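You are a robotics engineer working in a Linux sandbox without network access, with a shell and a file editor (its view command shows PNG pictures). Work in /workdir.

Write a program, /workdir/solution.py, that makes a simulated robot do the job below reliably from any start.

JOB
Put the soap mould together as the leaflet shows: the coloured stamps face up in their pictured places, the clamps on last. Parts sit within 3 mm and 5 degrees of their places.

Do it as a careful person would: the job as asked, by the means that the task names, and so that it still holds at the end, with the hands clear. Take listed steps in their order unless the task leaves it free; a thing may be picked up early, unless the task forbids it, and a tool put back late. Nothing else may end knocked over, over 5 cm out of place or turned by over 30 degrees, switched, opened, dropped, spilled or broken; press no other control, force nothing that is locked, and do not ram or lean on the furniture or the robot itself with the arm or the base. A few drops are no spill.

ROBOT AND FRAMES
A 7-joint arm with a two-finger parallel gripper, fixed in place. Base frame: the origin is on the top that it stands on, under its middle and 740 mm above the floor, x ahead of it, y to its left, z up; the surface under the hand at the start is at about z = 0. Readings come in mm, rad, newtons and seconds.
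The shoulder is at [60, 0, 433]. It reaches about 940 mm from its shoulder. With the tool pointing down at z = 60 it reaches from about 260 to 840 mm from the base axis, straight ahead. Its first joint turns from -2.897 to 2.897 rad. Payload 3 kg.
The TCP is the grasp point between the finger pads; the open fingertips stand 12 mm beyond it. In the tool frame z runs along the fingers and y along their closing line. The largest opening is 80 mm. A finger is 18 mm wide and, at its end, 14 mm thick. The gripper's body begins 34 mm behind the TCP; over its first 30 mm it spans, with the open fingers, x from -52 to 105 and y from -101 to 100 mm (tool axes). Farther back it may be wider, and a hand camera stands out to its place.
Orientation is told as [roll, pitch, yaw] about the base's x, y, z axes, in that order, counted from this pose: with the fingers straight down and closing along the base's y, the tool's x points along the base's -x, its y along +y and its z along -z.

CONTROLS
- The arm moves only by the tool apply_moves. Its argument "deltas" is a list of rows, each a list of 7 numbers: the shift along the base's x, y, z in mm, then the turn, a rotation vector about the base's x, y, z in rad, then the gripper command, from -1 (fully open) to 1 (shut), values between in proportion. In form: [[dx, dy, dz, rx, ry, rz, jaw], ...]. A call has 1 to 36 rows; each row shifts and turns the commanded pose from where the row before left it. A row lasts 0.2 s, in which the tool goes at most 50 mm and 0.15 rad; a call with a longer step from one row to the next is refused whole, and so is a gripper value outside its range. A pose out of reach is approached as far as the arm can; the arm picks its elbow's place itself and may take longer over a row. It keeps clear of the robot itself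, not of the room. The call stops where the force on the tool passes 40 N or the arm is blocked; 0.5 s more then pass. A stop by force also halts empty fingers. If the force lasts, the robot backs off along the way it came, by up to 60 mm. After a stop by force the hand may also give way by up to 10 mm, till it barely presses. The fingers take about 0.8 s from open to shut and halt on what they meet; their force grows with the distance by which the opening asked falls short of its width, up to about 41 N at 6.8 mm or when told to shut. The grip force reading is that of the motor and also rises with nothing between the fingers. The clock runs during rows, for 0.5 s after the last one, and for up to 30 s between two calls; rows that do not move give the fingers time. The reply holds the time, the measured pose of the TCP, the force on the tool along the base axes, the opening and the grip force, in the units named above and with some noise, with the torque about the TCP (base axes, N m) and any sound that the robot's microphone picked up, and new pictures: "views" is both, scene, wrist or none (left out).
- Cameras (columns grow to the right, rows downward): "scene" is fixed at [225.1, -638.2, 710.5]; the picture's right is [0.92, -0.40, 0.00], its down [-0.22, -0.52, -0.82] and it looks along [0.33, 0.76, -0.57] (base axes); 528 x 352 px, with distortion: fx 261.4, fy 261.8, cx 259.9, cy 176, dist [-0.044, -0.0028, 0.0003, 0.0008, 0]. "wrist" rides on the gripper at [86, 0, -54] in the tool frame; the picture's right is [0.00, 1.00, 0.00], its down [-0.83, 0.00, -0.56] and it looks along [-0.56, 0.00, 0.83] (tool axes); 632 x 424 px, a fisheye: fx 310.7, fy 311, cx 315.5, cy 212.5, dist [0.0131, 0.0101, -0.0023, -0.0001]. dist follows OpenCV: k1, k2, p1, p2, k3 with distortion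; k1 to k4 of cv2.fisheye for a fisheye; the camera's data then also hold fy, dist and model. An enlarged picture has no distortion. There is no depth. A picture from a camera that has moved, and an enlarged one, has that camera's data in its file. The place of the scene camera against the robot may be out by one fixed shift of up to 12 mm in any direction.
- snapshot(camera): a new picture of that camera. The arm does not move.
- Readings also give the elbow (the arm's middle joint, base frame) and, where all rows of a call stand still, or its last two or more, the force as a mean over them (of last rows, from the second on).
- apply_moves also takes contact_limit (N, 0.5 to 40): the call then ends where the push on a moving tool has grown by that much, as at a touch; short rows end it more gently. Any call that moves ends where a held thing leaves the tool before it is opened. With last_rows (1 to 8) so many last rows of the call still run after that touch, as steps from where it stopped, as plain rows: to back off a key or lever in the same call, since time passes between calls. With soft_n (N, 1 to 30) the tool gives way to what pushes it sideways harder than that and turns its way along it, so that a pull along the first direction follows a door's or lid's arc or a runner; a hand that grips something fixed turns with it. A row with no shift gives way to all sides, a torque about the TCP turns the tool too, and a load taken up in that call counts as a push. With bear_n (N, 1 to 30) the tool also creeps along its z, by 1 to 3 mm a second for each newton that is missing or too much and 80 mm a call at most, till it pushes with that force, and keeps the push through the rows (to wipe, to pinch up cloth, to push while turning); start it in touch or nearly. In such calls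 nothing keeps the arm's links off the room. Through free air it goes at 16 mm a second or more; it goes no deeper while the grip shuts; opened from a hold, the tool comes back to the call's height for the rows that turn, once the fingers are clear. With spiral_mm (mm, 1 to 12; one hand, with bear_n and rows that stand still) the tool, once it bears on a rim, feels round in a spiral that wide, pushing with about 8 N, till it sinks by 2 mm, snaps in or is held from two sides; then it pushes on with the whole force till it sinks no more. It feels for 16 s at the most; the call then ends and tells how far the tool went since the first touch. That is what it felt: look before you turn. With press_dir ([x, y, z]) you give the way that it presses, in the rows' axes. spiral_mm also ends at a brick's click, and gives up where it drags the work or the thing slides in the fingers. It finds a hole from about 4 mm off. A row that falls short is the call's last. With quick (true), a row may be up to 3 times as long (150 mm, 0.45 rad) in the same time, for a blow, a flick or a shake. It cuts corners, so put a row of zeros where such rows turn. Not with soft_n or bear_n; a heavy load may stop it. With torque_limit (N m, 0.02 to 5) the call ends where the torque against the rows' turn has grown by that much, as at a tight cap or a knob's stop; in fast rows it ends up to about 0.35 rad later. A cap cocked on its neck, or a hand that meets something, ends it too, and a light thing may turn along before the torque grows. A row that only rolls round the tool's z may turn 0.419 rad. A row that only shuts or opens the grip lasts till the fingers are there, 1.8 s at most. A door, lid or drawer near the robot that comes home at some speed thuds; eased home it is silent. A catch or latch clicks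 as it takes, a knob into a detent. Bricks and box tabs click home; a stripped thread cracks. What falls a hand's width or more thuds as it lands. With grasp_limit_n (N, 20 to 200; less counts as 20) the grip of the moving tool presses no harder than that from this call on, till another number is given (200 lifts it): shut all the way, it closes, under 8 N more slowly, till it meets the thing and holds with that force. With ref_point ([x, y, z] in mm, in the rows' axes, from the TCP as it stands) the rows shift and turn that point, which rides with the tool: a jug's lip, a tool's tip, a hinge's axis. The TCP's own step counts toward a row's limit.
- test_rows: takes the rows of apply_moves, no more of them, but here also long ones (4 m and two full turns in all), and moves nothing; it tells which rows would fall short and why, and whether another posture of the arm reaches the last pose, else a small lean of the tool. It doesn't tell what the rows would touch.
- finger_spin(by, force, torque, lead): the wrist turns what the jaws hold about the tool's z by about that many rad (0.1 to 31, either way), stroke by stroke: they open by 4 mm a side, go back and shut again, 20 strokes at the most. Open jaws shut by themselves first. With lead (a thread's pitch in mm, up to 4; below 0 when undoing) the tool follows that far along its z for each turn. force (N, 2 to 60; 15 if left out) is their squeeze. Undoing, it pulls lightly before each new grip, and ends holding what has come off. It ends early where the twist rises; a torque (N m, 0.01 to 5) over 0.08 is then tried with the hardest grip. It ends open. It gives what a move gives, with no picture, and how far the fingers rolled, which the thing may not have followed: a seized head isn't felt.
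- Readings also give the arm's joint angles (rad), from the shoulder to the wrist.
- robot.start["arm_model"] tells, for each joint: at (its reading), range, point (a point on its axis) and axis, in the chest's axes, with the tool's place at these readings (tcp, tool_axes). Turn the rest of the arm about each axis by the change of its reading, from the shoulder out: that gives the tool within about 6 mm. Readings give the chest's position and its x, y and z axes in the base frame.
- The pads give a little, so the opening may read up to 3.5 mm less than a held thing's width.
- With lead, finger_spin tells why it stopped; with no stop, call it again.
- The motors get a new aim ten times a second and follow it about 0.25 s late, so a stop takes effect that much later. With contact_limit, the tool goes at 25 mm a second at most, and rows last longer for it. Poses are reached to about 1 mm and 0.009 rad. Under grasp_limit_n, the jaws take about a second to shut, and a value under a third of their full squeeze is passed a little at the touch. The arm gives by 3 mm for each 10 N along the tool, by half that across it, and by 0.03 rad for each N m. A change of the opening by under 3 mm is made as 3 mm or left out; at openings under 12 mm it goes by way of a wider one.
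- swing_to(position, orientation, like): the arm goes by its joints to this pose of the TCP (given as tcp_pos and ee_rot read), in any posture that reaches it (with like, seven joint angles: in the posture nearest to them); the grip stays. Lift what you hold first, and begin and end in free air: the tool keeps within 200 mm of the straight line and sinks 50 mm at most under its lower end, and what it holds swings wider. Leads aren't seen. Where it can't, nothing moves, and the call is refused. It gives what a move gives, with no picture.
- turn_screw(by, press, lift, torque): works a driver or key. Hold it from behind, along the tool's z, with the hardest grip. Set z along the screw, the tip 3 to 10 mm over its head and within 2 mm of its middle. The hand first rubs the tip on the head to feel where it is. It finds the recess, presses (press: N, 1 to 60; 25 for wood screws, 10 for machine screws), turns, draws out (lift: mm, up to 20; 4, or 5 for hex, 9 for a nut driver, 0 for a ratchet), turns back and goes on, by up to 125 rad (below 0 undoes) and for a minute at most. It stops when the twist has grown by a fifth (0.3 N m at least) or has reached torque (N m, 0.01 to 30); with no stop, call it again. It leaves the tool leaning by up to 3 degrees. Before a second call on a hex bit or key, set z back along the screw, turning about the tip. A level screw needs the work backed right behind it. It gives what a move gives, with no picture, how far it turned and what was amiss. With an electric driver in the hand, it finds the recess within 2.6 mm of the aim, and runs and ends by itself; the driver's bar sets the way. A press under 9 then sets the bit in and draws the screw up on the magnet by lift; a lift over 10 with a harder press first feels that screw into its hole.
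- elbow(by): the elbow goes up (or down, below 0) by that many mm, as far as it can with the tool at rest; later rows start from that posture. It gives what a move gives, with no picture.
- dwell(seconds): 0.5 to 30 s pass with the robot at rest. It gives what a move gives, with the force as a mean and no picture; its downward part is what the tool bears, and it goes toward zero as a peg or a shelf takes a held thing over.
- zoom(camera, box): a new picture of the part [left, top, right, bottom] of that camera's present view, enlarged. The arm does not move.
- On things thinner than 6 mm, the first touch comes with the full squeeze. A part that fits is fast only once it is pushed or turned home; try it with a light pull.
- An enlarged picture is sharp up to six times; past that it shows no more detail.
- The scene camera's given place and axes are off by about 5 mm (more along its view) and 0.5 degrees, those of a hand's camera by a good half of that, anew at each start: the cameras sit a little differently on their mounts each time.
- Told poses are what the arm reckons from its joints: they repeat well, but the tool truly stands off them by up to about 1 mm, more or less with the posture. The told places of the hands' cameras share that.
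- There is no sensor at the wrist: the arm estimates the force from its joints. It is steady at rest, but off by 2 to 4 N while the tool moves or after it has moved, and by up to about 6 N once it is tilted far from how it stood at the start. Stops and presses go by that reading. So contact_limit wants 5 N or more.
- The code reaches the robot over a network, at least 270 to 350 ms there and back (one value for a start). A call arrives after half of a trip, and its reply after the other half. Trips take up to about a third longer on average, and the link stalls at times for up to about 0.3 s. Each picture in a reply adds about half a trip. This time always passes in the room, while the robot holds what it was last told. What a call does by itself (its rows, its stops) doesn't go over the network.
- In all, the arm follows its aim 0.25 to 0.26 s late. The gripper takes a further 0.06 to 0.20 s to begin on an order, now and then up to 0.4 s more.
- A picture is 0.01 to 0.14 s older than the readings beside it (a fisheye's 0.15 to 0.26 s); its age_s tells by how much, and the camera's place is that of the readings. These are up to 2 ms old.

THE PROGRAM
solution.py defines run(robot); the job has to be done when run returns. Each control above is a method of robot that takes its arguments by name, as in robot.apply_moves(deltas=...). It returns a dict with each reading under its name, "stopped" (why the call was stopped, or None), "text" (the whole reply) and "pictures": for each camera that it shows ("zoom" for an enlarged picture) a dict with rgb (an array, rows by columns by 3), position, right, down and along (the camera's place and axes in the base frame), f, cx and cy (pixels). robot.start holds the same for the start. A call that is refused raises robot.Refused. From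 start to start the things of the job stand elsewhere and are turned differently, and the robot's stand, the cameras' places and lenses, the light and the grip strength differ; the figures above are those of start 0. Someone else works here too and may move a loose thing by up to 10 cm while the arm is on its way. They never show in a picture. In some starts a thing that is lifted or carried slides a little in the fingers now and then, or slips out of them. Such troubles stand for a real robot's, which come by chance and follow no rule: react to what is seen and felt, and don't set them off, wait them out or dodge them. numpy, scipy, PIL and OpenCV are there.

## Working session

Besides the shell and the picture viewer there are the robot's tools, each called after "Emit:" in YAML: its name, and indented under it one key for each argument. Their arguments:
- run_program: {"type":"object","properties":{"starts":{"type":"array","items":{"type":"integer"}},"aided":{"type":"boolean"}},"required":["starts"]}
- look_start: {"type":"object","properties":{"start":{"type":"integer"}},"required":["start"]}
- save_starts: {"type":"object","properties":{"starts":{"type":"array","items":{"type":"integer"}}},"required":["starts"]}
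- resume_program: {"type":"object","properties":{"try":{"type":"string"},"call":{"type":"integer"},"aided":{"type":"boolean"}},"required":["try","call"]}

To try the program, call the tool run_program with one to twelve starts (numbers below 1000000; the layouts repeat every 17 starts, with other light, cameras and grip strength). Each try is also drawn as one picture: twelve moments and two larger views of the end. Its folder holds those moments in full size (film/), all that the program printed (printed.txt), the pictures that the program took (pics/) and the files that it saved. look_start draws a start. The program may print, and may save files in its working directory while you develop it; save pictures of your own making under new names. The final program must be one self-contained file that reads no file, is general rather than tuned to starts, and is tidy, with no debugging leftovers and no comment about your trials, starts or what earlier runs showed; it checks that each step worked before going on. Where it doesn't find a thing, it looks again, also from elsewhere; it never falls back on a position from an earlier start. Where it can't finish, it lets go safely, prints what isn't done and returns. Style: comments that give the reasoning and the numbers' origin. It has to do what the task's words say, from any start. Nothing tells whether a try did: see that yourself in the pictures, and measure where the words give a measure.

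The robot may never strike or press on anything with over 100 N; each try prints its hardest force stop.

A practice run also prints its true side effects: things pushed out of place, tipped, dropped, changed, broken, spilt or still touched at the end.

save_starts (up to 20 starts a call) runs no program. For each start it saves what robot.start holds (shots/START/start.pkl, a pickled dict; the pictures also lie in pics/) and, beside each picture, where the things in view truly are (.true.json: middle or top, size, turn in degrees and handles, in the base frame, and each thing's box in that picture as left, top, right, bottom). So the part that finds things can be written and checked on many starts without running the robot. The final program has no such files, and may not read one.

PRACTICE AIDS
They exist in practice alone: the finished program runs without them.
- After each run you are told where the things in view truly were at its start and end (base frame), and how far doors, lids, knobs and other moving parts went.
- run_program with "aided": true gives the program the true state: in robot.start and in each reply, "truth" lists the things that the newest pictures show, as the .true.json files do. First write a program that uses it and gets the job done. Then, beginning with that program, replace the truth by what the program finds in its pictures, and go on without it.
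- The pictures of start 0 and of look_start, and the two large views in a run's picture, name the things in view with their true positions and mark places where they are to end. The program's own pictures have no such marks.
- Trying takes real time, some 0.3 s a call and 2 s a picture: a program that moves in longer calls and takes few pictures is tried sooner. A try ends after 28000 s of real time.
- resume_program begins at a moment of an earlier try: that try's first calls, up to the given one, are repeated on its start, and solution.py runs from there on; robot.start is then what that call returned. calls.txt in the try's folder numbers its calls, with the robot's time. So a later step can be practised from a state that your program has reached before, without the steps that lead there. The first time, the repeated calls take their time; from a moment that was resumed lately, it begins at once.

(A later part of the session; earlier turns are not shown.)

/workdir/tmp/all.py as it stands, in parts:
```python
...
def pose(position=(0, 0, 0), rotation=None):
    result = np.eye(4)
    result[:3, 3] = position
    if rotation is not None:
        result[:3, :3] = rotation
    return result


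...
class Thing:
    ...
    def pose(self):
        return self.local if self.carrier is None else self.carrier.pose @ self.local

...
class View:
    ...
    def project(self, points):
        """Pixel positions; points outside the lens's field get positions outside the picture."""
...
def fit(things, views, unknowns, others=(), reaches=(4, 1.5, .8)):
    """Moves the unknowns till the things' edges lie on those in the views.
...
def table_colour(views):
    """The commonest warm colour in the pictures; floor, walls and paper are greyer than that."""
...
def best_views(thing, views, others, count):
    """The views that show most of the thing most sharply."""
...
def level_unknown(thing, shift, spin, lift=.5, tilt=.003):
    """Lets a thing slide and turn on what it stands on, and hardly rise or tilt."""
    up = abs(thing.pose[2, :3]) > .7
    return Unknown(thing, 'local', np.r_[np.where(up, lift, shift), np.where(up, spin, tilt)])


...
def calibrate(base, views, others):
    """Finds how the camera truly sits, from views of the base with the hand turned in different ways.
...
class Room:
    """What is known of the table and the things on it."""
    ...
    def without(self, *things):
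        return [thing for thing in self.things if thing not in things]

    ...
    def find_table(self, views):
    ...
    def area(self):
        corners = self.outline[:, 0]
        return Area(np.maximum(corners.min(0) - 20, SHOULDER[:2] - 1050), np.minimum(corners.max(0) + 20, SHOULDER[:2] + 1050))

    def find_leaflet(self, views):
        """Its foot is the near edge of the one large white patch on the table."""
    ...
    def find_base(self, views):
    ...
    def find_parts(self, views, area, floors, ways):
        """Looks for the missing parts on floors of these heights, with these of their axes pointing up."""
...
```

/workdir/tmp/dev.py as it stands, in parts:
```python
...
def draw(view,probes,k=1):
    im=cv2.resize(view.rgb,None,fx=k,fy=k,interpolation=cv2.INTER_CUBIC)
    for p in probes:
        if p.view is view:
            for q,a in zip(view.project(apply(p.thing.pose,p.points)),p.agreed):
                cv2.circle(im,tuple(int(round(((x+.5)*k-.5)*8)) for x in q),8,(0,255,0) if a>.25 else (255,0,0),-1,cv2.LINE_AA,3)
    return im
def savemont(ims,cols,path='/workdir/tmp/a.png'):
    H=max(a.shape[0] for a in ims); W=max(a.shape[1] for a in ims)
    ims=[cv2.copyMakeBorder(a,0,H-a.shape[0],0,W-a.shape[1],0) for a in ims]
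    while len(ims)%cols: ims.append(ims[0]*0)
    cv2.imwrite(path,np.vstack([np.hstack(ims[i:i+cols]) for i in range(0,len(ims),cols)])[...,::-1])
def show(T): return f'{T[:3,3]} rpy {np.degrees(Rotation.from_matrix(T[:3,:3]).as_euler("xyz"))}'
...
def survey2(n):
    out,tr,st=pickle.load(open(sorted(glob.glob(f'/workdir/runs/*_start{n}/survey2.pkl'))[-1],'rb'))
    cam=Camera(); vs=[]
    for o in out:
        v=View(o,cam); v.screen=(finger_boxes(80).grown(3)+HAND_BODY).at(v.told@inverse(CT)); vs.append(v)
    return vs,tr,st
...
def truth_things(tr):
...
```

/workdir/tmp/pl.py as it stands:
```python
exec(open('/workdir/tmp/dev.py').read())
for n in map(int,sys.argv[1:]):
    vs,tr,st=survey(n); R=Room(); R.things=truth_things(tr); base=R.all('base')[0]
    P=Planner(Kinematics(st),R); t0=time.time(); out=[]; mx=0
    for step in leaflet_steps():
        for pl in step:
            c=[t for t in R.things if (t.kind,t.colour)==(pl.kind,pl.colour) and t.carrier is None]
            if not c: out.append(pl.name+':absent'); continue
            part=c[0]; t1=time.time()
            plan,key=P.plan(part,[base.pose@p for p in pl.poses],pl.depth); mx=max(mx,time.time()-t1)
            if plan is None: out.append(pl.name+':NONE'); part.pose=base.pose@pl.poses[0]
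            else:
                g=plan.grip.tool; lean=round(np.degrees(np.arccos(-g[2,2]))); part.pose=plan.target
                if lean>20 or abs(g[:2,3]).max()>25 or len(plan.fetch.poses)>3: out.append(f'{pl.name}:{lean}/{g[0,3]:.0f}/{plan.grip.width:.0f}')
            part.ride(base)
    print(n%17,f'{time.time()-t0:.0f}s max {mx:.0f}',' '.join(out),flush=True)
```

Emit:
run_program:
  starts: [2]
  aided: true

```text
start 2: the program ran to its end; ended at 517 s after 276 calls; force stops 1, the hardest at 40 N; side effects: none; picture: runs/016_start2/film.png
truly, at the start (base frame, mm): pink soap stamp middle [544.0, -109.0, 6.0], turned 136.0 degrees; orange soap stamp middle [213.0, 45.0, 6.0], turned -164.0 degrees; yellow soap stamp middle [251.0, -49.0, 6.0], turned -2.0 degrees; green soap stamp middle [280.0, -192.0, 6.0], turned 48.0 degrees; purple soap stamp middle [259.0, -367.0, 6.0], turned -166.0 degrees; blue soap stamp middle [197.0, -147.0, 6.0], turned -147.0 degrees; dark mould clamp middle [648.0, 232.0, 20.0], turned -144.0 degrees; dark mould clamp middle [676.0, 193.0, 20.0], turned -144.0 degrees; long divider middle [705.0, 155.0, 29.0], turned -144.0 degrees; mould side middle [733.0, 116.0, 33.0], turned -144.0 degrees; mould side middle [762.0, 78.0, 33.0], turned 36.0 degrees; short divider middle [329.0, -237.0, 29.0], turned -135.0 degrees; short divider middle [359.0, -267.0, 29.0], turned -135.0 degrees; mould end middle [398.0, -154.0, 23.0], turned -41.0 degrees; mould end middle [472.0, -436.0, 23.0], turned -31.0 degrees; soap mould base middle [449.0, 46.0, 12.0], turned -135.0 degrees
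truly, at the end (base frame, mm): pink soap stamp middle [517.0, 57.0, 26.0], turned -135.0 degrees; orange soap stamp middle [478.0, 17.0, 26.0], turned -135.0 degrees; yellow soap stamp middle [251.0, -49.0, 6.0], turned -2.0 degrees; green soap stamp middle [280.0, -192.0, 6.0], turned 48.0 degrees; purple soap stamp middle [259.0, -367.0, 6.0], turned -166.0 degrees; blue soap stamp middle [197.0, -147.0, 6.0], turned -147.0 degrees; dark mould clamp middle [535.0, 115.0, 74.0], turned -45.0 degrees; dark mould clamp middle [374.0, -33.0, 62.0], turned -45.0 degrees; long divider middle [451.0, 44.0, 47.0], turned -135.0 degrees; mould side middle [508.0, -12.0, 43.0], turned 45.0 degrees; mould side middle [394.0, 101.0, 43.0], turned -135.0 degrees; short divider middle [471.0, 64.0, 47.0], turned -45.0 degrees; short divider middle [431.0, 25.0, 47.0], turned -45.0 degrees; mould end middle [513.0, 107.0, 47.0], turned 135.0 degrees; mould end middle [389.0, -18.0, 47.0], turned -45.0 degrees; soap mould base middle [449.0, 47.0, 12.0], turned -135.0 degrees
0.   -0.01 -0.03]
  peck [-0.41 -0.79 48.26 -0.14  0.19  0.11] -> [ 0.5  -0.05  3.47  0.27 -0.04  0.2 ] stopped in row 13: the force o [ 1.2  0.7 -0.2]
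  meas [0.62 0.9 ] held [ 0.02  0.11 -0.52 -0.05 -0.2   0.03] base [ 0.13  0.26 -0.23 -0.02 -0.04 -0.03]
  peck [-0.98 -0.45 47.8   0.02  0.37  0.04] -> [-0.27 -0.09  3.11  0.02  0.14  0.05] stopped in row 13: the force o [-0.1 -0.2  0.6]
  meas [0.61 0.89] held [ 0.01 -0.24  0.3   0.06 -0.5  -0.07] base [-0.12  0.08  0.04  0.01  0.02 -0.04]
  peck [-0.52 -0.21 47.87 -0.05  0.17 -0.1 ] -> [ 0.22 -0.01  3.22 -0.05 -0.23 -0.1 ] stopped in row 13: the force o [ 1.1 -0.1  0.8]
clamp [ 1.04  0.   22.38] 5
  near 0.77 moved [-3.05 -0.25 -0.84  0.01 -0.42  0.06]
  width 11.4 23.9 [1.62 0.22 0.97]
  meas [0.64 0.73] held [-0.11 -0.44  0.38  0.03  0.68 -0.39] base [ 0.88 -0.7   0.01 -0.09 -0.07 -0.03]
  peck [-0.33  0.25 23.82  0.18 -0.15  0.23] -> [ 0.02  0.31 11.22  0.18 -0.15  0.23] stopped in row 6: the force on [1.2 0.6 1. ]
  meas [0.66 0.78] held [ 0.66  0.28  0.58 -0.02  0.16 -0.36] base [ 0.07 -0.23  0.27 -0.05 -0.04  0.05]
  peck [ 0.14 -0.26 23.81 -0.26  0.23 -0.22] -> [ 0.14 -0.03  5.21 -0.21  0.46 -0.23] stopped in row 7: the force on [ 0.1 -0.2  0.2]
  meas [0.65 0.75] held [-3.13 -0.11  0.06  0.02  3.31  0.15] base [ 0.02 -0.1  -0.1  -0.04 -0.02 -0.06]
  peck [-0.38 -0.   24.62 -0.01 -0.28  0.25] -> [ 0.07 -0.13 11.32 -0.01 -0.28  0.13] stopped in row 6: the force on [0.9 0.3 0.5]
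  meas [0.63 0.76] held [-0.   -0.45 -1.66  0.04 -0.89  0.26] base [-0.23  0.06 -0.07 -0.03 -0.02  0.05]
  peck [-0.13  0.17 23.81  0.03 -0.11 -0.06] -> [ 0.3   0.28  9.8  -0.08 -0.4  -0.05] stopped in row 6: the force on [ 0.5  1.  -0.2]
  meas [0.52 0.75] held [-2.14 -0.06  1.18  0.01 -0.07  0.17] base [ 0.04  0.12  0.04  0.09 -0.03  0.04]
  peck [-0.52 -0.02 23.52  0.01  0.31 -0.09] -> [-0.33  0.06 10.8   0.01  0.03  0.02] stopped in row 6: the force on [1.6 0.1 1.2]
  meas [0.61 0.77] held [-1.45 -0.05 -0.09  0.01 -0.24  0.19] base [-0.1  -0.08 -0.01  0.06 -0.08 -0.05]
  peck [ 0.   -0.63 24.02  0.15  0.3  -0.08] -> [ 0.7  -0.31 10.92  0.15  0.3  -0.08] stopped in row 6: the force on [0.6 0.  2.7]
clamp [76.04  0.   22.38] 5
  near 0.82 moved [ 0.23  0.86  0.13 -0.2   0.64 -0.07]
  width 11.4 23.8 [0.61 0.93 1.16]
  meas [0.7  0.78] held [-0.7   0.72 -3.46 -0.05 -2.77  0.28] base [-1.09  1.3  -0.16 -0.03  0.26  0.18]
  peck [-0.38 -0.16 23.83  0.19  0.04  0.14] -> [ 0.51  0.28  0.57  0.08 -0.08  0.16] None [1.  0.  3.7]
```

```bash
cd /workdir; cat runs/016_start2/printed.txt | cut -c1-150
```

```text
cal 0.6893858601772657 [-0.49 -1.01  0.67  0.07  0.12  0.06] [448.49  46.44  12.  ]
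pink stamp [ 0.   0.  10.5] 7
  near 0.83 moved [-1.04  0.18  0.12  0.86  0.14 -0.69]
  width 55.4 23.2 [1.04 0.88 0.79]
  meas [0.73 0.83] held [-0.89 -0.12  0.22 -0.31  0.07 -0.07] base [-0.09 -0.65  0.08 -0.02  0.08  0.06]
  peck [-0.01  0.01  4.67 -0.17  0.15  0.03] -> [-0.08 -0.05 -0.23 -0.05  0.15  0.03] None [0.6 1.6 1.3]
orange stamp [ 0.   13.   13.39] 7
  near 0.71 moved [-0.69  0.15 -0.31  0.14  0.31  0.06]
  width 55.2 23.9 [ 0.16 -0.49  1.57]
  meas [0.7  0.83] held [-0.5  -1.42  2.43  6.65  0.11 -0.01] base [-0.26  0.45  0.    0.08 -0.03  0.03]
  peck [0.15 0.1  4.55 0.13 0.08 0.2 ] -> [ 0.35 -0.11  3.55  0.13  0.03  0.12] stopped in row 2: the force on [-1.3 -1.3  2. ]
  meas [0.74 0.85] held [ 0.1  -0.04 -0.64  1.52  0.11  0.04] base [ 0.01 -0.11 -0.02  0.03  0.03  0.02]
  peck [-0.17 -0.17  5.08 -0.22 -0.05 -0.15] -> [-0.02  0.24  3.4  -0.28 -0.01 -0.07] stopped in row 2: the force on [-0.7 -0.1  1.8]
  meas [0.71 0.82] held [-0.31 -0.01 -0.06  0.7   0.08 -0.07] base [ 0.08 -0.08  0.17  0.04 -0.01  0.05]
  peck [-0.01  0.51  5.51  0.13 -0.03  0.04] -> [0.11 0.23 3.21 0.13 0.02 0.  ] stopped in row 2: the force on [-1.5  1.7  1.2]
  meas [0.71 0.85] held [ 0.17  0.12  0.11 -1.26 -0.1   0.05] base [ 0.06  0.14 -0.17 -0.02  0.01 -0.05]
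  peck [-0.69 -0.15  4.81  0.01  0.08  0.01] -> [-0.34  0.06  3.21  0.01  0.08  0.01] stopped in row 2: the force on [0.  1.8 1.1]
  meas [0.71 0.85] held [ 0.01 -0.09  0.22  0.07 -0.01 -0.11] base [-0.13  0.11  0.13  0.   -0.02 -0.  ]
  peck [ 0.11 -0.49  4.77  0.22 -0.02  0.04] -> [-0.07 -0.21  3.07  0.22  0.07 -0.03] stopped in row 2: the force on [-0.4  1.3  0.9]
  meas [0.7  0.83] held [-0.    0.03  0.04 -0.39  0.    0.01] base [ 0.1  -0.09 -0.   -0.01  0.05 -0.  ]
  peck [ 0.08 -0.48  5.42 -0.22 -0.29 -0.03] -> [-0.28 -0.41  3.52 -0.22 -0.29 -0.03] stopped in row 2: the force on [-0.9  0.9 -0.5]
side [ 0.  0. 19.] 20
  near 0.75 moved [-2.04  0.26  1.73 -0.48  0.41  0.03]
  width 11.8 23.8 [-0.31  1.52  0.42]
  meas [0.77 0.81] held [ 0.79  0.02 -0.62 -0.12 -0.39 -0.27] base [-0.08 -0.45  0.09 -0.15 -0.09 -0.03]
  peck [-0.02 -0.21  9.75  0.19 -0.1   0.06] -> [ 0.33 -0.7   0.75  0.19 -0.1   0.12] stopped in row 3: the force on [1.5 1.3 2.7]
side [-1.04  0.   20.38] 20
  near 0.82 moved [-0.66 -0.23  0.62 -0.23  0.2  -0.02]
  width 12.0 23.7 [0.53 0.54 2.05]
  meas [0.7  0.82] held [ 0.18 -0.1  -0.06 -0.42 -0.2  -0.36] base [ 0.28  0.99 -0.22  0.19  0.07 -0.01]
  peck [ 0.33  0.17 10.01  0.14 -0.05 -0.01] -> [-0.08 -0.14  0.51  0.14 -0.05 -0.01] None [-0.8 -0.2  2.1]
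end [-10.   0.  22.] 13
  near 0.80 moved [-0.05  0.22  0.15 -0.01 -0.19 -0.09]
  width 11.5 24.1 [ 1.63 -0.13  1.68]
  meas [0.75 0.73] held [ 0.31 -0.15  0.3  -0.21  0.72 -0.08] base [-0.04 -0.87 -0.3   0.04 -0.17  0.06]
  peck [ 0.1   0.11 48.03  0.25 -0.14  0.08] -> [-0.03 -0.41  0.72  0.13 -0.08  0.08] None [0.  1.6 3.9]
end [ 0.  0. 15.] 20
  near 0.73 moved [ 0.61 -0.16 -1.25 -0.06  0.06 -0.5 ]
  width 12.0 24.1 [ 0.34 -1.06  0.58]
  meas [0.69 0.76] held [-0.81  0.44  1.86 -0.02 -0.12 -0.56] base [-0.44  0.99  0.13  0.1   0.16 -0.1 ]
  peck [ 0.61  0.55 48.55 -0.07 -0.1   0.1 ] -> [ 0.2   0.88  0.45 -0.07 -0.1   0.1 ] None [1.4 0.2 0.2]
long divider [ 0.  0. 15.] 20
  near 0.90 moved [-0.08  0.19  0.17  1.38  0.23  0.02]
  width 3.7 24.2 [-0.19 -0.66  1.34]
  meas [0.61 0.87] held [ 0.99 -0.23  1.06  0.83 -1.18 -0.34] base [ 0.51 -0.92 -0.12 -0.1  -0.1   0.04]
  peck [-0.3   0.28 48.13  0.05  0.07  0.2 ] -> [ 0.06  0.03 37.73  0.05  0.07  0.26] stopped in row 5: the force on [ 1.2  0.1 -1.1]
  meas [0.61 0.88] held [-1.68  0.14  0.67 -0.07  5.03  0.01] base [-0.18 -0.04 -0.01 -0.05  0.07 -0.01]
  peck [-0.14  0.45 47.58  0.01  0.16  0.07] -> [-1.14  0.32  1.48  0.01 -0.13 -0.04] stopped in row 13: the force o [-0.5 -1.4  3.1]
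  meas [0.64 0.88] held [-0.02 -0.07 -0.3   0.03 -0.1  -0.03] base [-0.08  0.06  0.27  0.03  0.11 -0.02]
  peck [ 0.99  0.03 48.2   0.01  0.41 -0.29] -> [ 0.73  0.22  0.8   0.01  0.06 -0.17] None [-1.1 -0.4  4.6]
short divider [20.  0. 15.] 20
  near 0.90 moved [-0.04 -0.03  1.2  -0.54  0.75 -0.51]
  width 4.0 23.6 [0.22 0.24 0.78]
  meas [0.59 0.89] held [-0.    0.38  0.41 -0.05  0.93 -0.55] base [-0.39 -0.18 -0.26 -0.05  0.03  0.03]
  peck [ 0.7  -0.2  48.37  0.1  -0.07  0.04] -> [ 0.69 -0.03  2.    0.16  0.33  0.09] None [ 1.7 -0.3  4.2]
  meas [0.62 0.89] held [ 0.1  -0.7   0.63 -1.13  0.65  0.03] base [ 0.23  0.31  0.22 -0.04 -0.04 -0.07]
  peck [-0.11  0.13 48.32  0.22  0.03 -0.06] -> [ 0.41  0.07  1.76 -0.01  0.43 -0.07] None [-0.4 -0.7  3.3]
  meas [0.65 0.9 ] held [-0.    0.11  0.11 -0.14  0.23  0.01] base [-0.25  0.08 -0.18 -0.04  0.04  0.15]
  peck [-0.17  0.03 49.07 -0.19  0.16  0.09] -> [ 0.27  0.18  1.76 -0.08  0.45  0.03] None [ 1.3 -2.2  3.6]
  meas [0.66 0.9 ] held [-0.01  0.17 -0.05  0.03  0.43 -0.01] base [-0.15 -0.15 -0.18  0.   -0.01  0.01]
  peck [ 0.2   0.33 49.09 -0.26 -0.04  0.18] -> [-0.08 -0.04  2.31 -0.03  0.31  0.08] None [ 0.6 -1.3  3.1]
  meas [0.6 0.9] held [-0.01 -0.28 -0.06 -0.05 -0.05  0.01] base [ 0.13 -0.08  0.04  0.05  0.01 -0.03]
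  peck [ 0.6   0.17 50.12  0.03 -0.2  -0.04] -> [ 0.07 -0.26  2.62 -0.09  0.08 -0.05] None [ 0.5 -0.3  3.1]
  meas [0.63 0.89] held [-0.03  0.22  0.08  0.03  0.09 -0.04] base [-0.12  0.13 -0.1  -0.01  0.    0.01]
  peck [ 0.11  0.01 50.67 -0.06 -0.24 -0.04] -> [-0.2   0.06  3.06 -0.17  0.05  0.01] None [ 0.5 -1.4  4.7]
short divider [20.  0. 15.] 20
  near 0.90 moved [ 0.04 -0.78  3.14 -0.5   0.63 -0.67]
  width 3.7 24.2 [ 0.44  0.72 -0.21]
  meas [0.6 0.9] held [-0.    0.14 -0.32 -0.02 -0.82 -0.47] base [ 0.05 -0.22  0.4   0.02 -0.12 -0.1 ]
  peck [-0.    0.83 48.04 -0.    0.12  0.04] -> [ 0.28  0.68  3.1  -0.    0.01  0.04] stopped in row 13: the force o [ 1.5 -1.2 -2.1]
  meas [0.61 0.9 ] held [ 0.02 -0.27  0.16 -0.61 -1.13 -0.14] base [ 0.19  0.3  -0.18  0.05  0.02  0.04]
  peck [-0.31 -0.34 48.22  0.04 -0.03 -0.1 ] -> [ 0.46 -0.07  4.11  0.04 -0.03 -0.1 ] stopped in row 13: the force o [ 0.3  1.2 -0.3]
  meas [0.63 0.89] held [ 0.01  0.29 -0.25 -0.04 -0.27 -0.01] base [-0.26  0.14  0.3  -0.1   0.02  0.05]
  peck [-0.61 -0.22 47.99 -0.14  0.17  0.02] -> [-0.5   0.2   3.14 -0.14 -0.23 -0.09] stopped in row 13: the force o [ 1.1 -0.5  0.6]
  meas [0.57 0.88] held [ 0.01 -0.1  -0.24  0.05 -0.61 -0.06] base [ 0.11 -0.12  0.02  0.   -0.01 -0.03]
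  peck [-0.41 -0.79 48.26 -0.14  0.19  0.11] -> [ 0.5  -0.05  3.47  0.27 -0.04  0.2 ] stopped in row 13: the force o [ 1.2  0.7 -0.2]
  meas [0.62 0.9 ] held [ 0.02  0.11 -0.52 -0.05 -0.2   0.03] base [ 0.13  0.26 -0.23 -0.02 -0.04 -0.03]
  peck [-0.98 -0.45 47.8   0.02  0.37  0.04] -> [-0.27 -0.09  3.11  0.02  0.14  0.05] stopped in row 13: the force o [-0.1 -0.2  0.6]
  meas [0.61 0.89] held [ 0.01 -0.24  0.3   0.06 -0.5  -0.07] base [-0.12  0.08  0.04  0.01  0.02 -0.04]
  peck [-0.52 -0.21 47.87 -0.05  0.17 -0.1 ] -> [ 0.22 -0.01  3.22 -0.05 -0.23 -0.1 ] stopped in row 13: the force o [ 1.1 -0.1  0.8]
clamp [ 1.04  0.   22.38] 5
  near 0.77 moved [-3.05 -0.25 -0.84  0.01 -0.42  0.06]
  width 11.4 23.9 [1.62 0.22 0.97]
  meas [0.64 0.73] held [-0.11 -0.44  0.38  0.03  0.68 -0.39] base [ 0.88 -0.7   0.01 -0.09 -0.07 -0.03]
  peck [-0.33  0.25 23.82  0.18 -0.15  0.23] -> [ 0.02  0.31 11.22  0.18 -0.15  0.23] stopped in row 6: the force on [1.2 0.6 1. ]
  meas [0.66 0.78] held [ 0.66  0.28  0.58 -0.02  0.16 -0.36] base [ 0.07 -0.23  0.27 -0.05 -0.04  0.05]
  peck [ 0.14 -0.26 23.81 -0.26  0.23 -0.22] -> [ 0.14 -0.03  5.21 -0.21  0.46 -0.23] stopped in row 7: the force on [ 0.1 -0.2  0.2]
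  meas [0.65 0.75] held [-3.13 -0.11  0.06  0.02  3.31  0.15] base [ 0.02 -0.1  -0.1  -0.04 -0.02 -0.06]
  peck [-0.38 -0.   24.62 -0.01 -0.28  0.25] -> [ 0.07 -0.13 11.32 -0.01 -0.28  0.13] stopped in row 6: the force on [0.9 0.3 0.5]
  meas [0.63 0.76] held [-0.   -0.45 -1.66  0.04 -0.89  0.26] base [-0.23  0.06 -0.07 -0.03 -0.02  0.05]
  peck [-0.13  0.17 23.81  0.03 -0.11 -0.06] -> [ 0.3   0.28  9.8  -0.08 -0.4  -0.05] stopped in row 6: the force on [ 0.5  1.  -0.2]
  meas [0.52 0.75] held [-2.14 -0.06  1.18  0.01 -0.07  0.17] base [ 0.04  0.12  0.04  0.09 -0.03  0.04]
  peck [-0.52 -0.02 23.52  0.01  0.31 -0.09] -> [-0.33  0.06 10.8   0.01  0.03  0.02] stopped in row 6: the force on [1.6 0.1 1.2]
  meas [0.61 0.77] held [-1.45 -0.05 -0.09  0.01 -0.24  0.19] base [-0.1  -0.08 -0.01  0.06 -0.08 -0.05]
  peck [ 0.   -0.63 24.02  0.15  0.3  -0.08] -> [ 0.7  -0.31 10.92  0.15  0.3  -0.08] stopped in row 6: the force on [0.6 0.  2.7]
clamp [76.04  0.   22.38] 5
  near 0.82 moved [ 0.23  0.86  0.13 -0.2   0.64 -0.07]
  width 11.4 23.8 [0.61 0.93 1.16]
  meas [0.7  0.78] held [-0.7   0.72 -3.46 -0.05 -2.77  0.28] base [-1.09  1.3  -0.16 -0.03  0.26  0.18]
  peck [-0.38 -0.16 23.83  0.19  0.04  0.14] -> [ 0.51  0.28  0.57  0.08 -0.08  0.16] None [1.  0.  3.7]
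```

View /workdir/runs/016_start2/film.png

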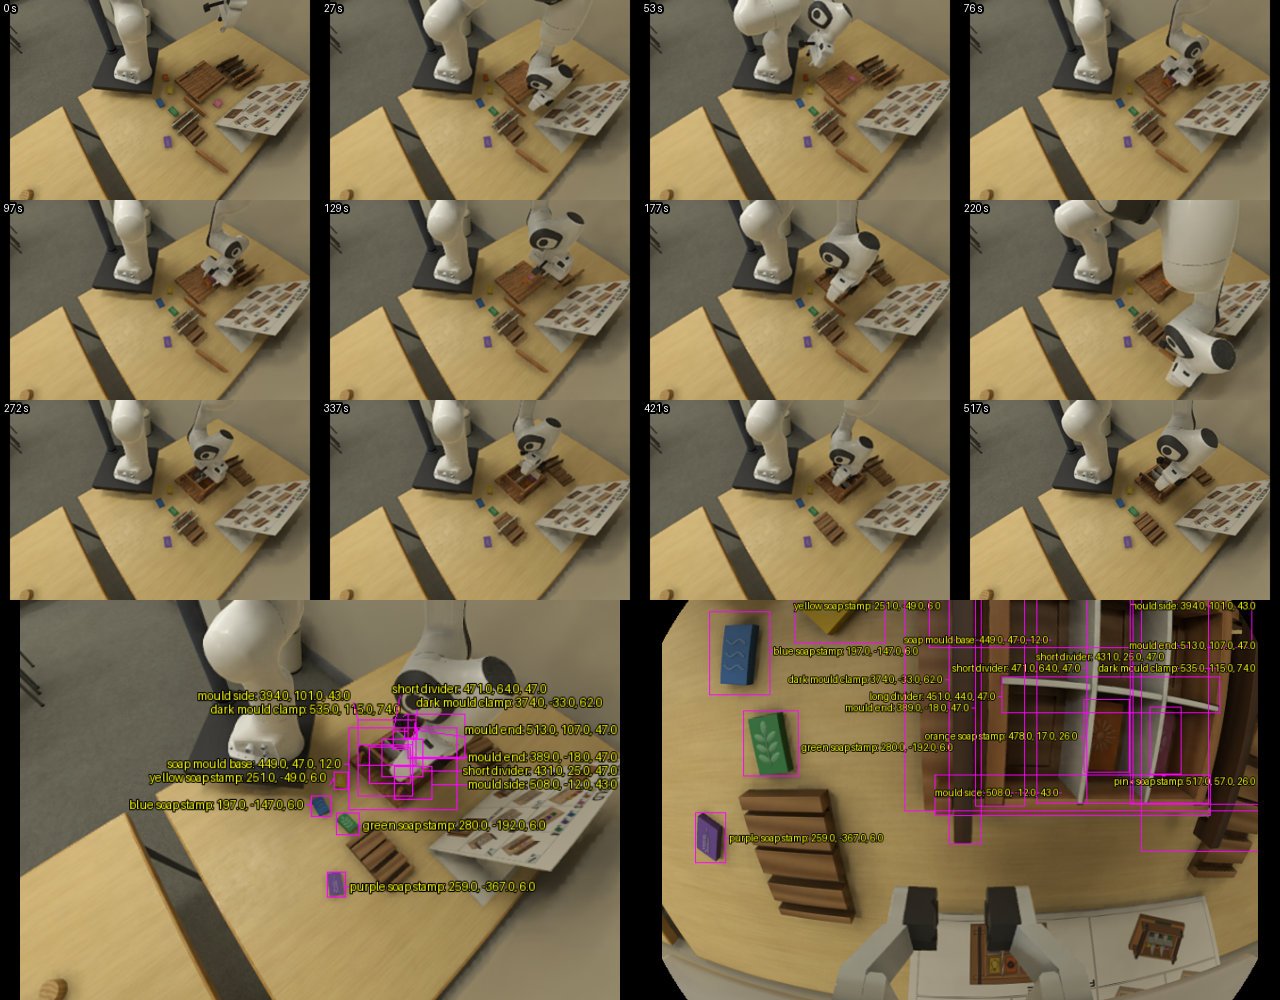

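```bash
cd /workdir
ls runs/016_start2 | tr '\n' ' '; python3 - <<'E'
import cv2,numpy as np
ims=[cv2.resize(cv2.imread(f'/workdir/runs/016_start2/m{n}.png'),(884,594),interpolation=cv2.INTER_AREA) for n in (2,8,10,15,27,33)]
cv2.imwrite('/workdir/tmp/a.png',np.vstack([np.hstack(ims[i:i+2]) for i in (0,2,4)]))
E
```

```text
calls.txt film film.png m1.png m10.png m11.png m12.png m13.png m14.png m15.png m16.png m17.png m18.png m19.png m2.png m20.png m21.png m22.png m23.png m24.png m25.png m26.png m27.png m28.png m29.png m3.png m30.png m31.png m32.png m33.png m4.png m5.png m6.png m7.png m8.png m9.png pics printed.txt solution.py 
```

View /workdir/tmp/a.png

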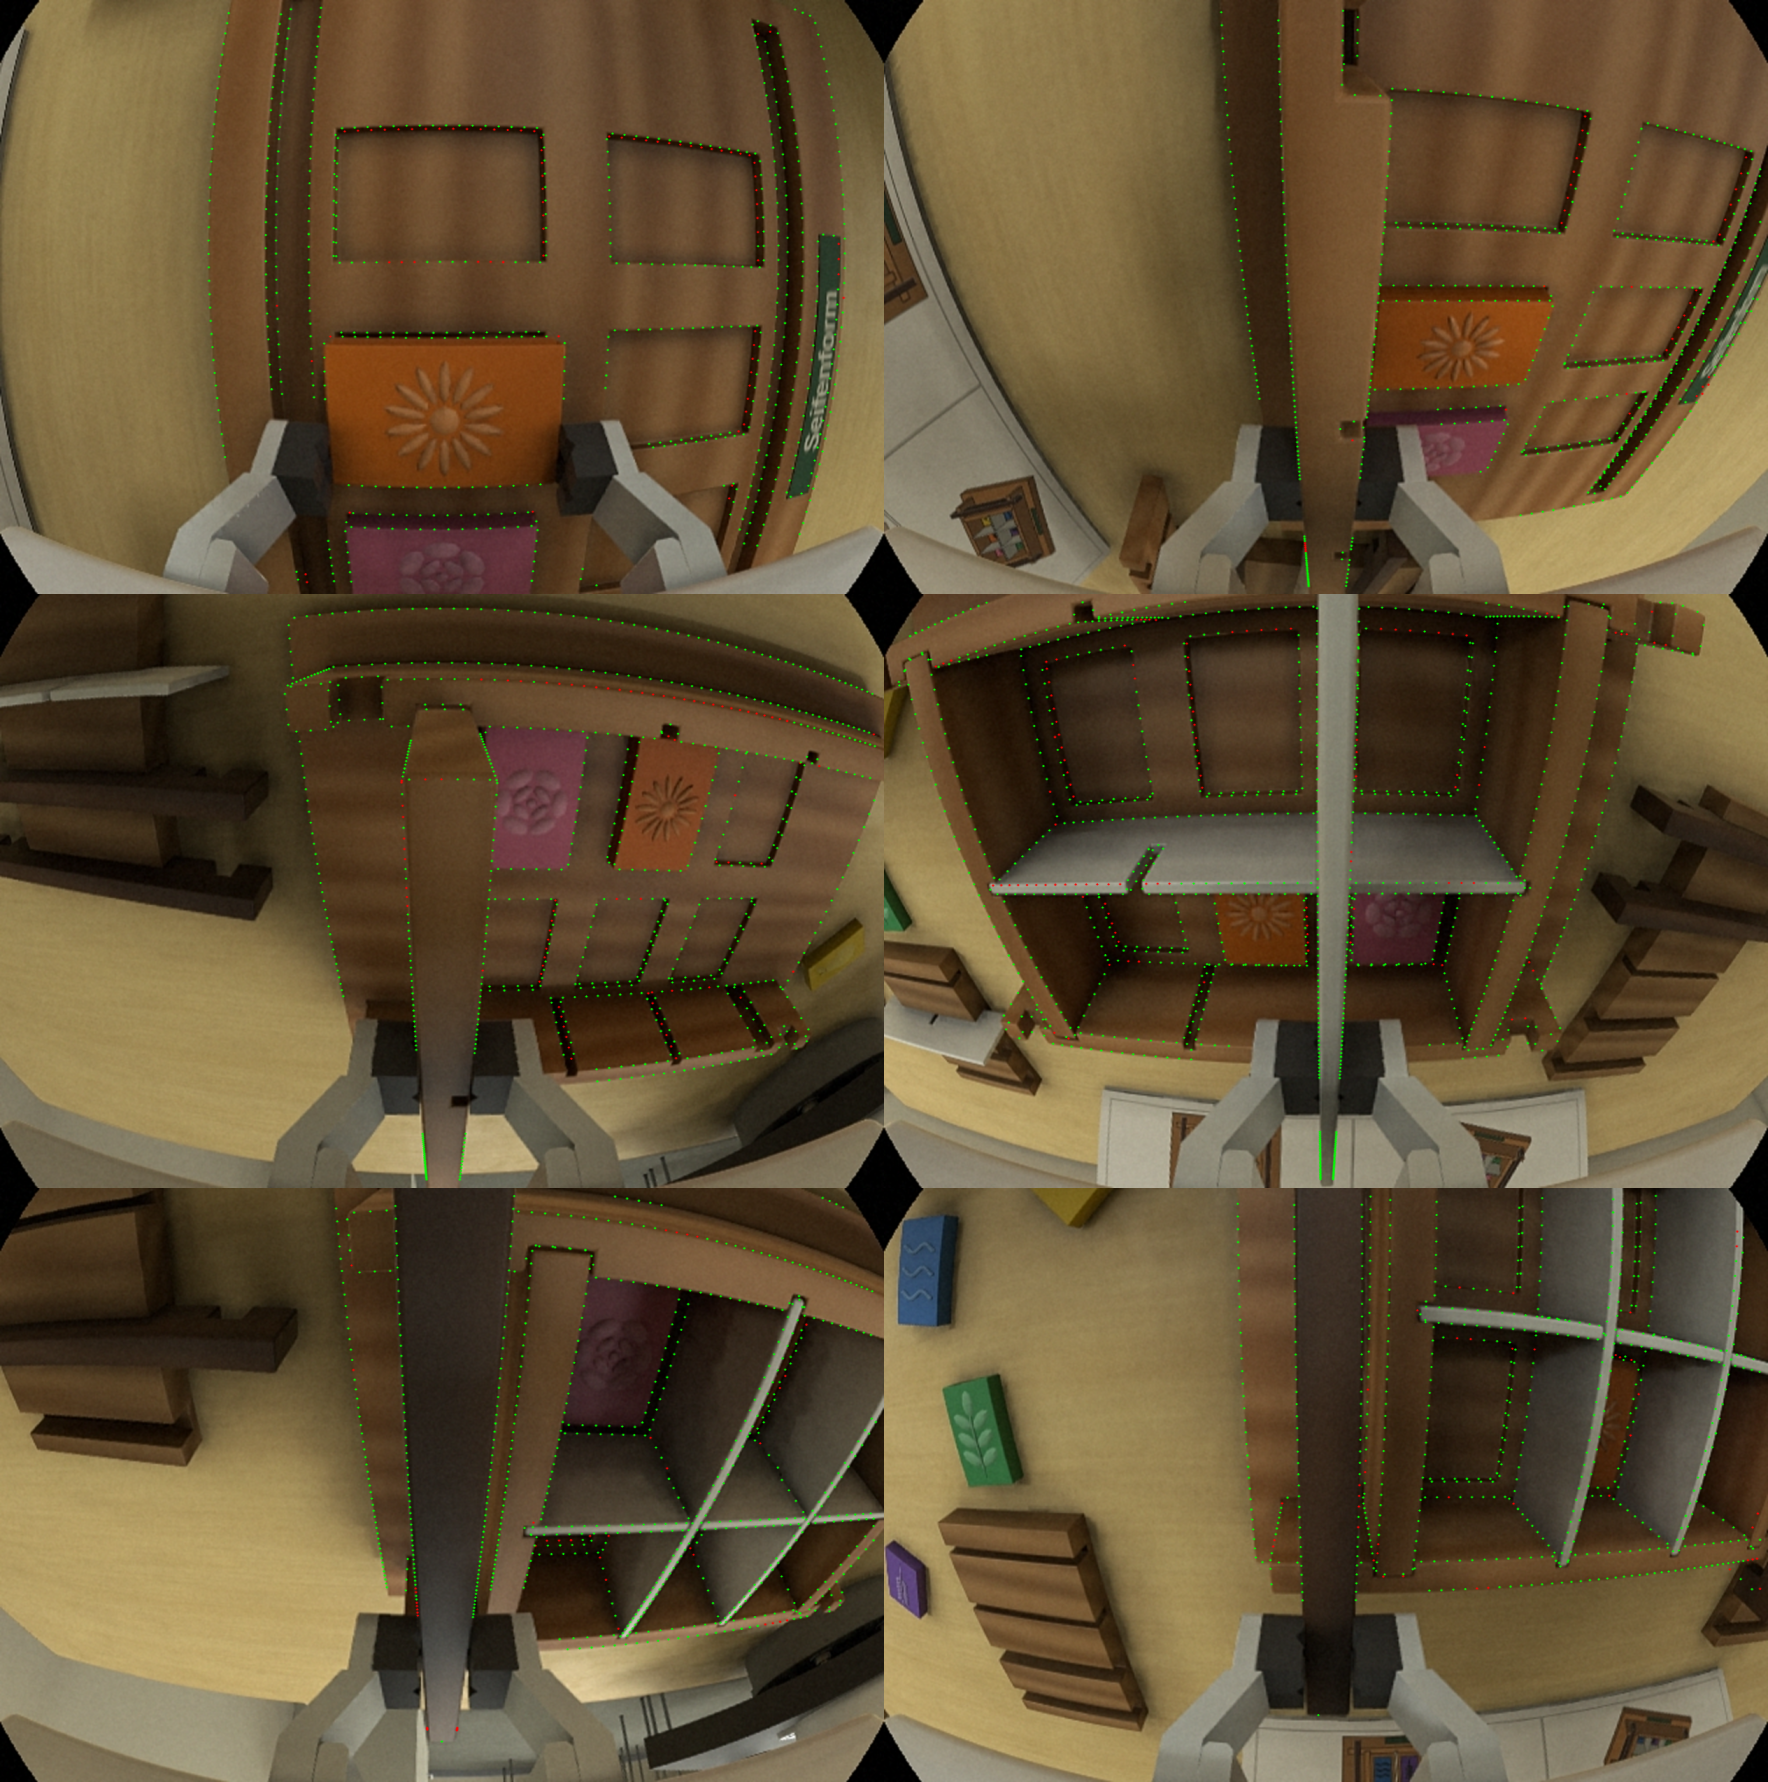

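```bash
cd /workdir; cat > tmp/t1.py <<'E'
exec(open('/workdir/tmp/dev.py').read())
ims=[]
for n in map(int,sys.argv[1:]):
    vs,tr,st=survey2(n); th=truth_things(tr)
    cam=vs[0].camera; cam.table=table_colour(vs[:11])
    R=Room(); R.find_table(vs[:11]); R.find_leaflet(vs[:11]); b=R.find_base(vs[:11])
    calibrate(b,vs[11:]+best_views(b,vs[:11],R.things,3),R.without(b))
    R.find_parts(vs,R.area(),[3],[2])
    bad=[t for t in R.things if 'divider' in t.kind and min([999]+[np.linalg.norm(o.pose[:3,3]-t.pose[:3,3]) for o in th if o.kind==t.kind])>20]
    for t in bad[:1]+[o for o in th if o.kind=='long divider']:
        v=best_views(t,vs,R.things,1)[0]; pr=fit([t],[v],[level_unknown(t,1,.001)],[],(1,))
        c=v.project(t.pose[:3,3]); im=draw(v,pr,2); im=cv2.getRectSubPix(im,(440,330),(float(c[0]*2),float(c[1]*2))); ims.append(im); print(n,t.kind,show(t.pose),getattr(t,'score',''))
savemont(ims,4)
E
python3 tmp/t1.py 35 39 41 44 46 47
```

```text
35 long divider [415.3  118.33  29.73] rpy [ 0.38 -0.22 87.16] (np.float64(0.4304882380750143), np.float64(0.6828396332663638))
35 long divider [371.22 724.    29.03] rpy [  0.    -0.04 -82.98] 
39 long divider [666.23 190.98  29.03] rpy [  -0.04   -0.03 -107.98] 
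41 long divider [678.8  239.28  29.18] rpy [  -0.06   -0.01 -150.02] 
44 long divider [ 404.74 -188.62   30.01] rpy [ 1.28 -0.24 89.71] (np.float64(0.4981720760720206), np.float64(0.6473792207427322))
44 long divider [352.28 441.45  29.13] rpy [ -0.01   0.01 -83.97] 
46 long divider [771.96 293.34  29.08] rpy [   0.06    0.01 -137.97] 
47 long divider [ 342.35 -497.81   31.48] rpy [-2.68 -0.16 91.78] (np.float64(0.2600560339354055), np.float64(0.7319126955272319))
47 long divider [ 903.45 -147.83   29.15] rpy [ -0.01  -0.01 165.  ] 
```

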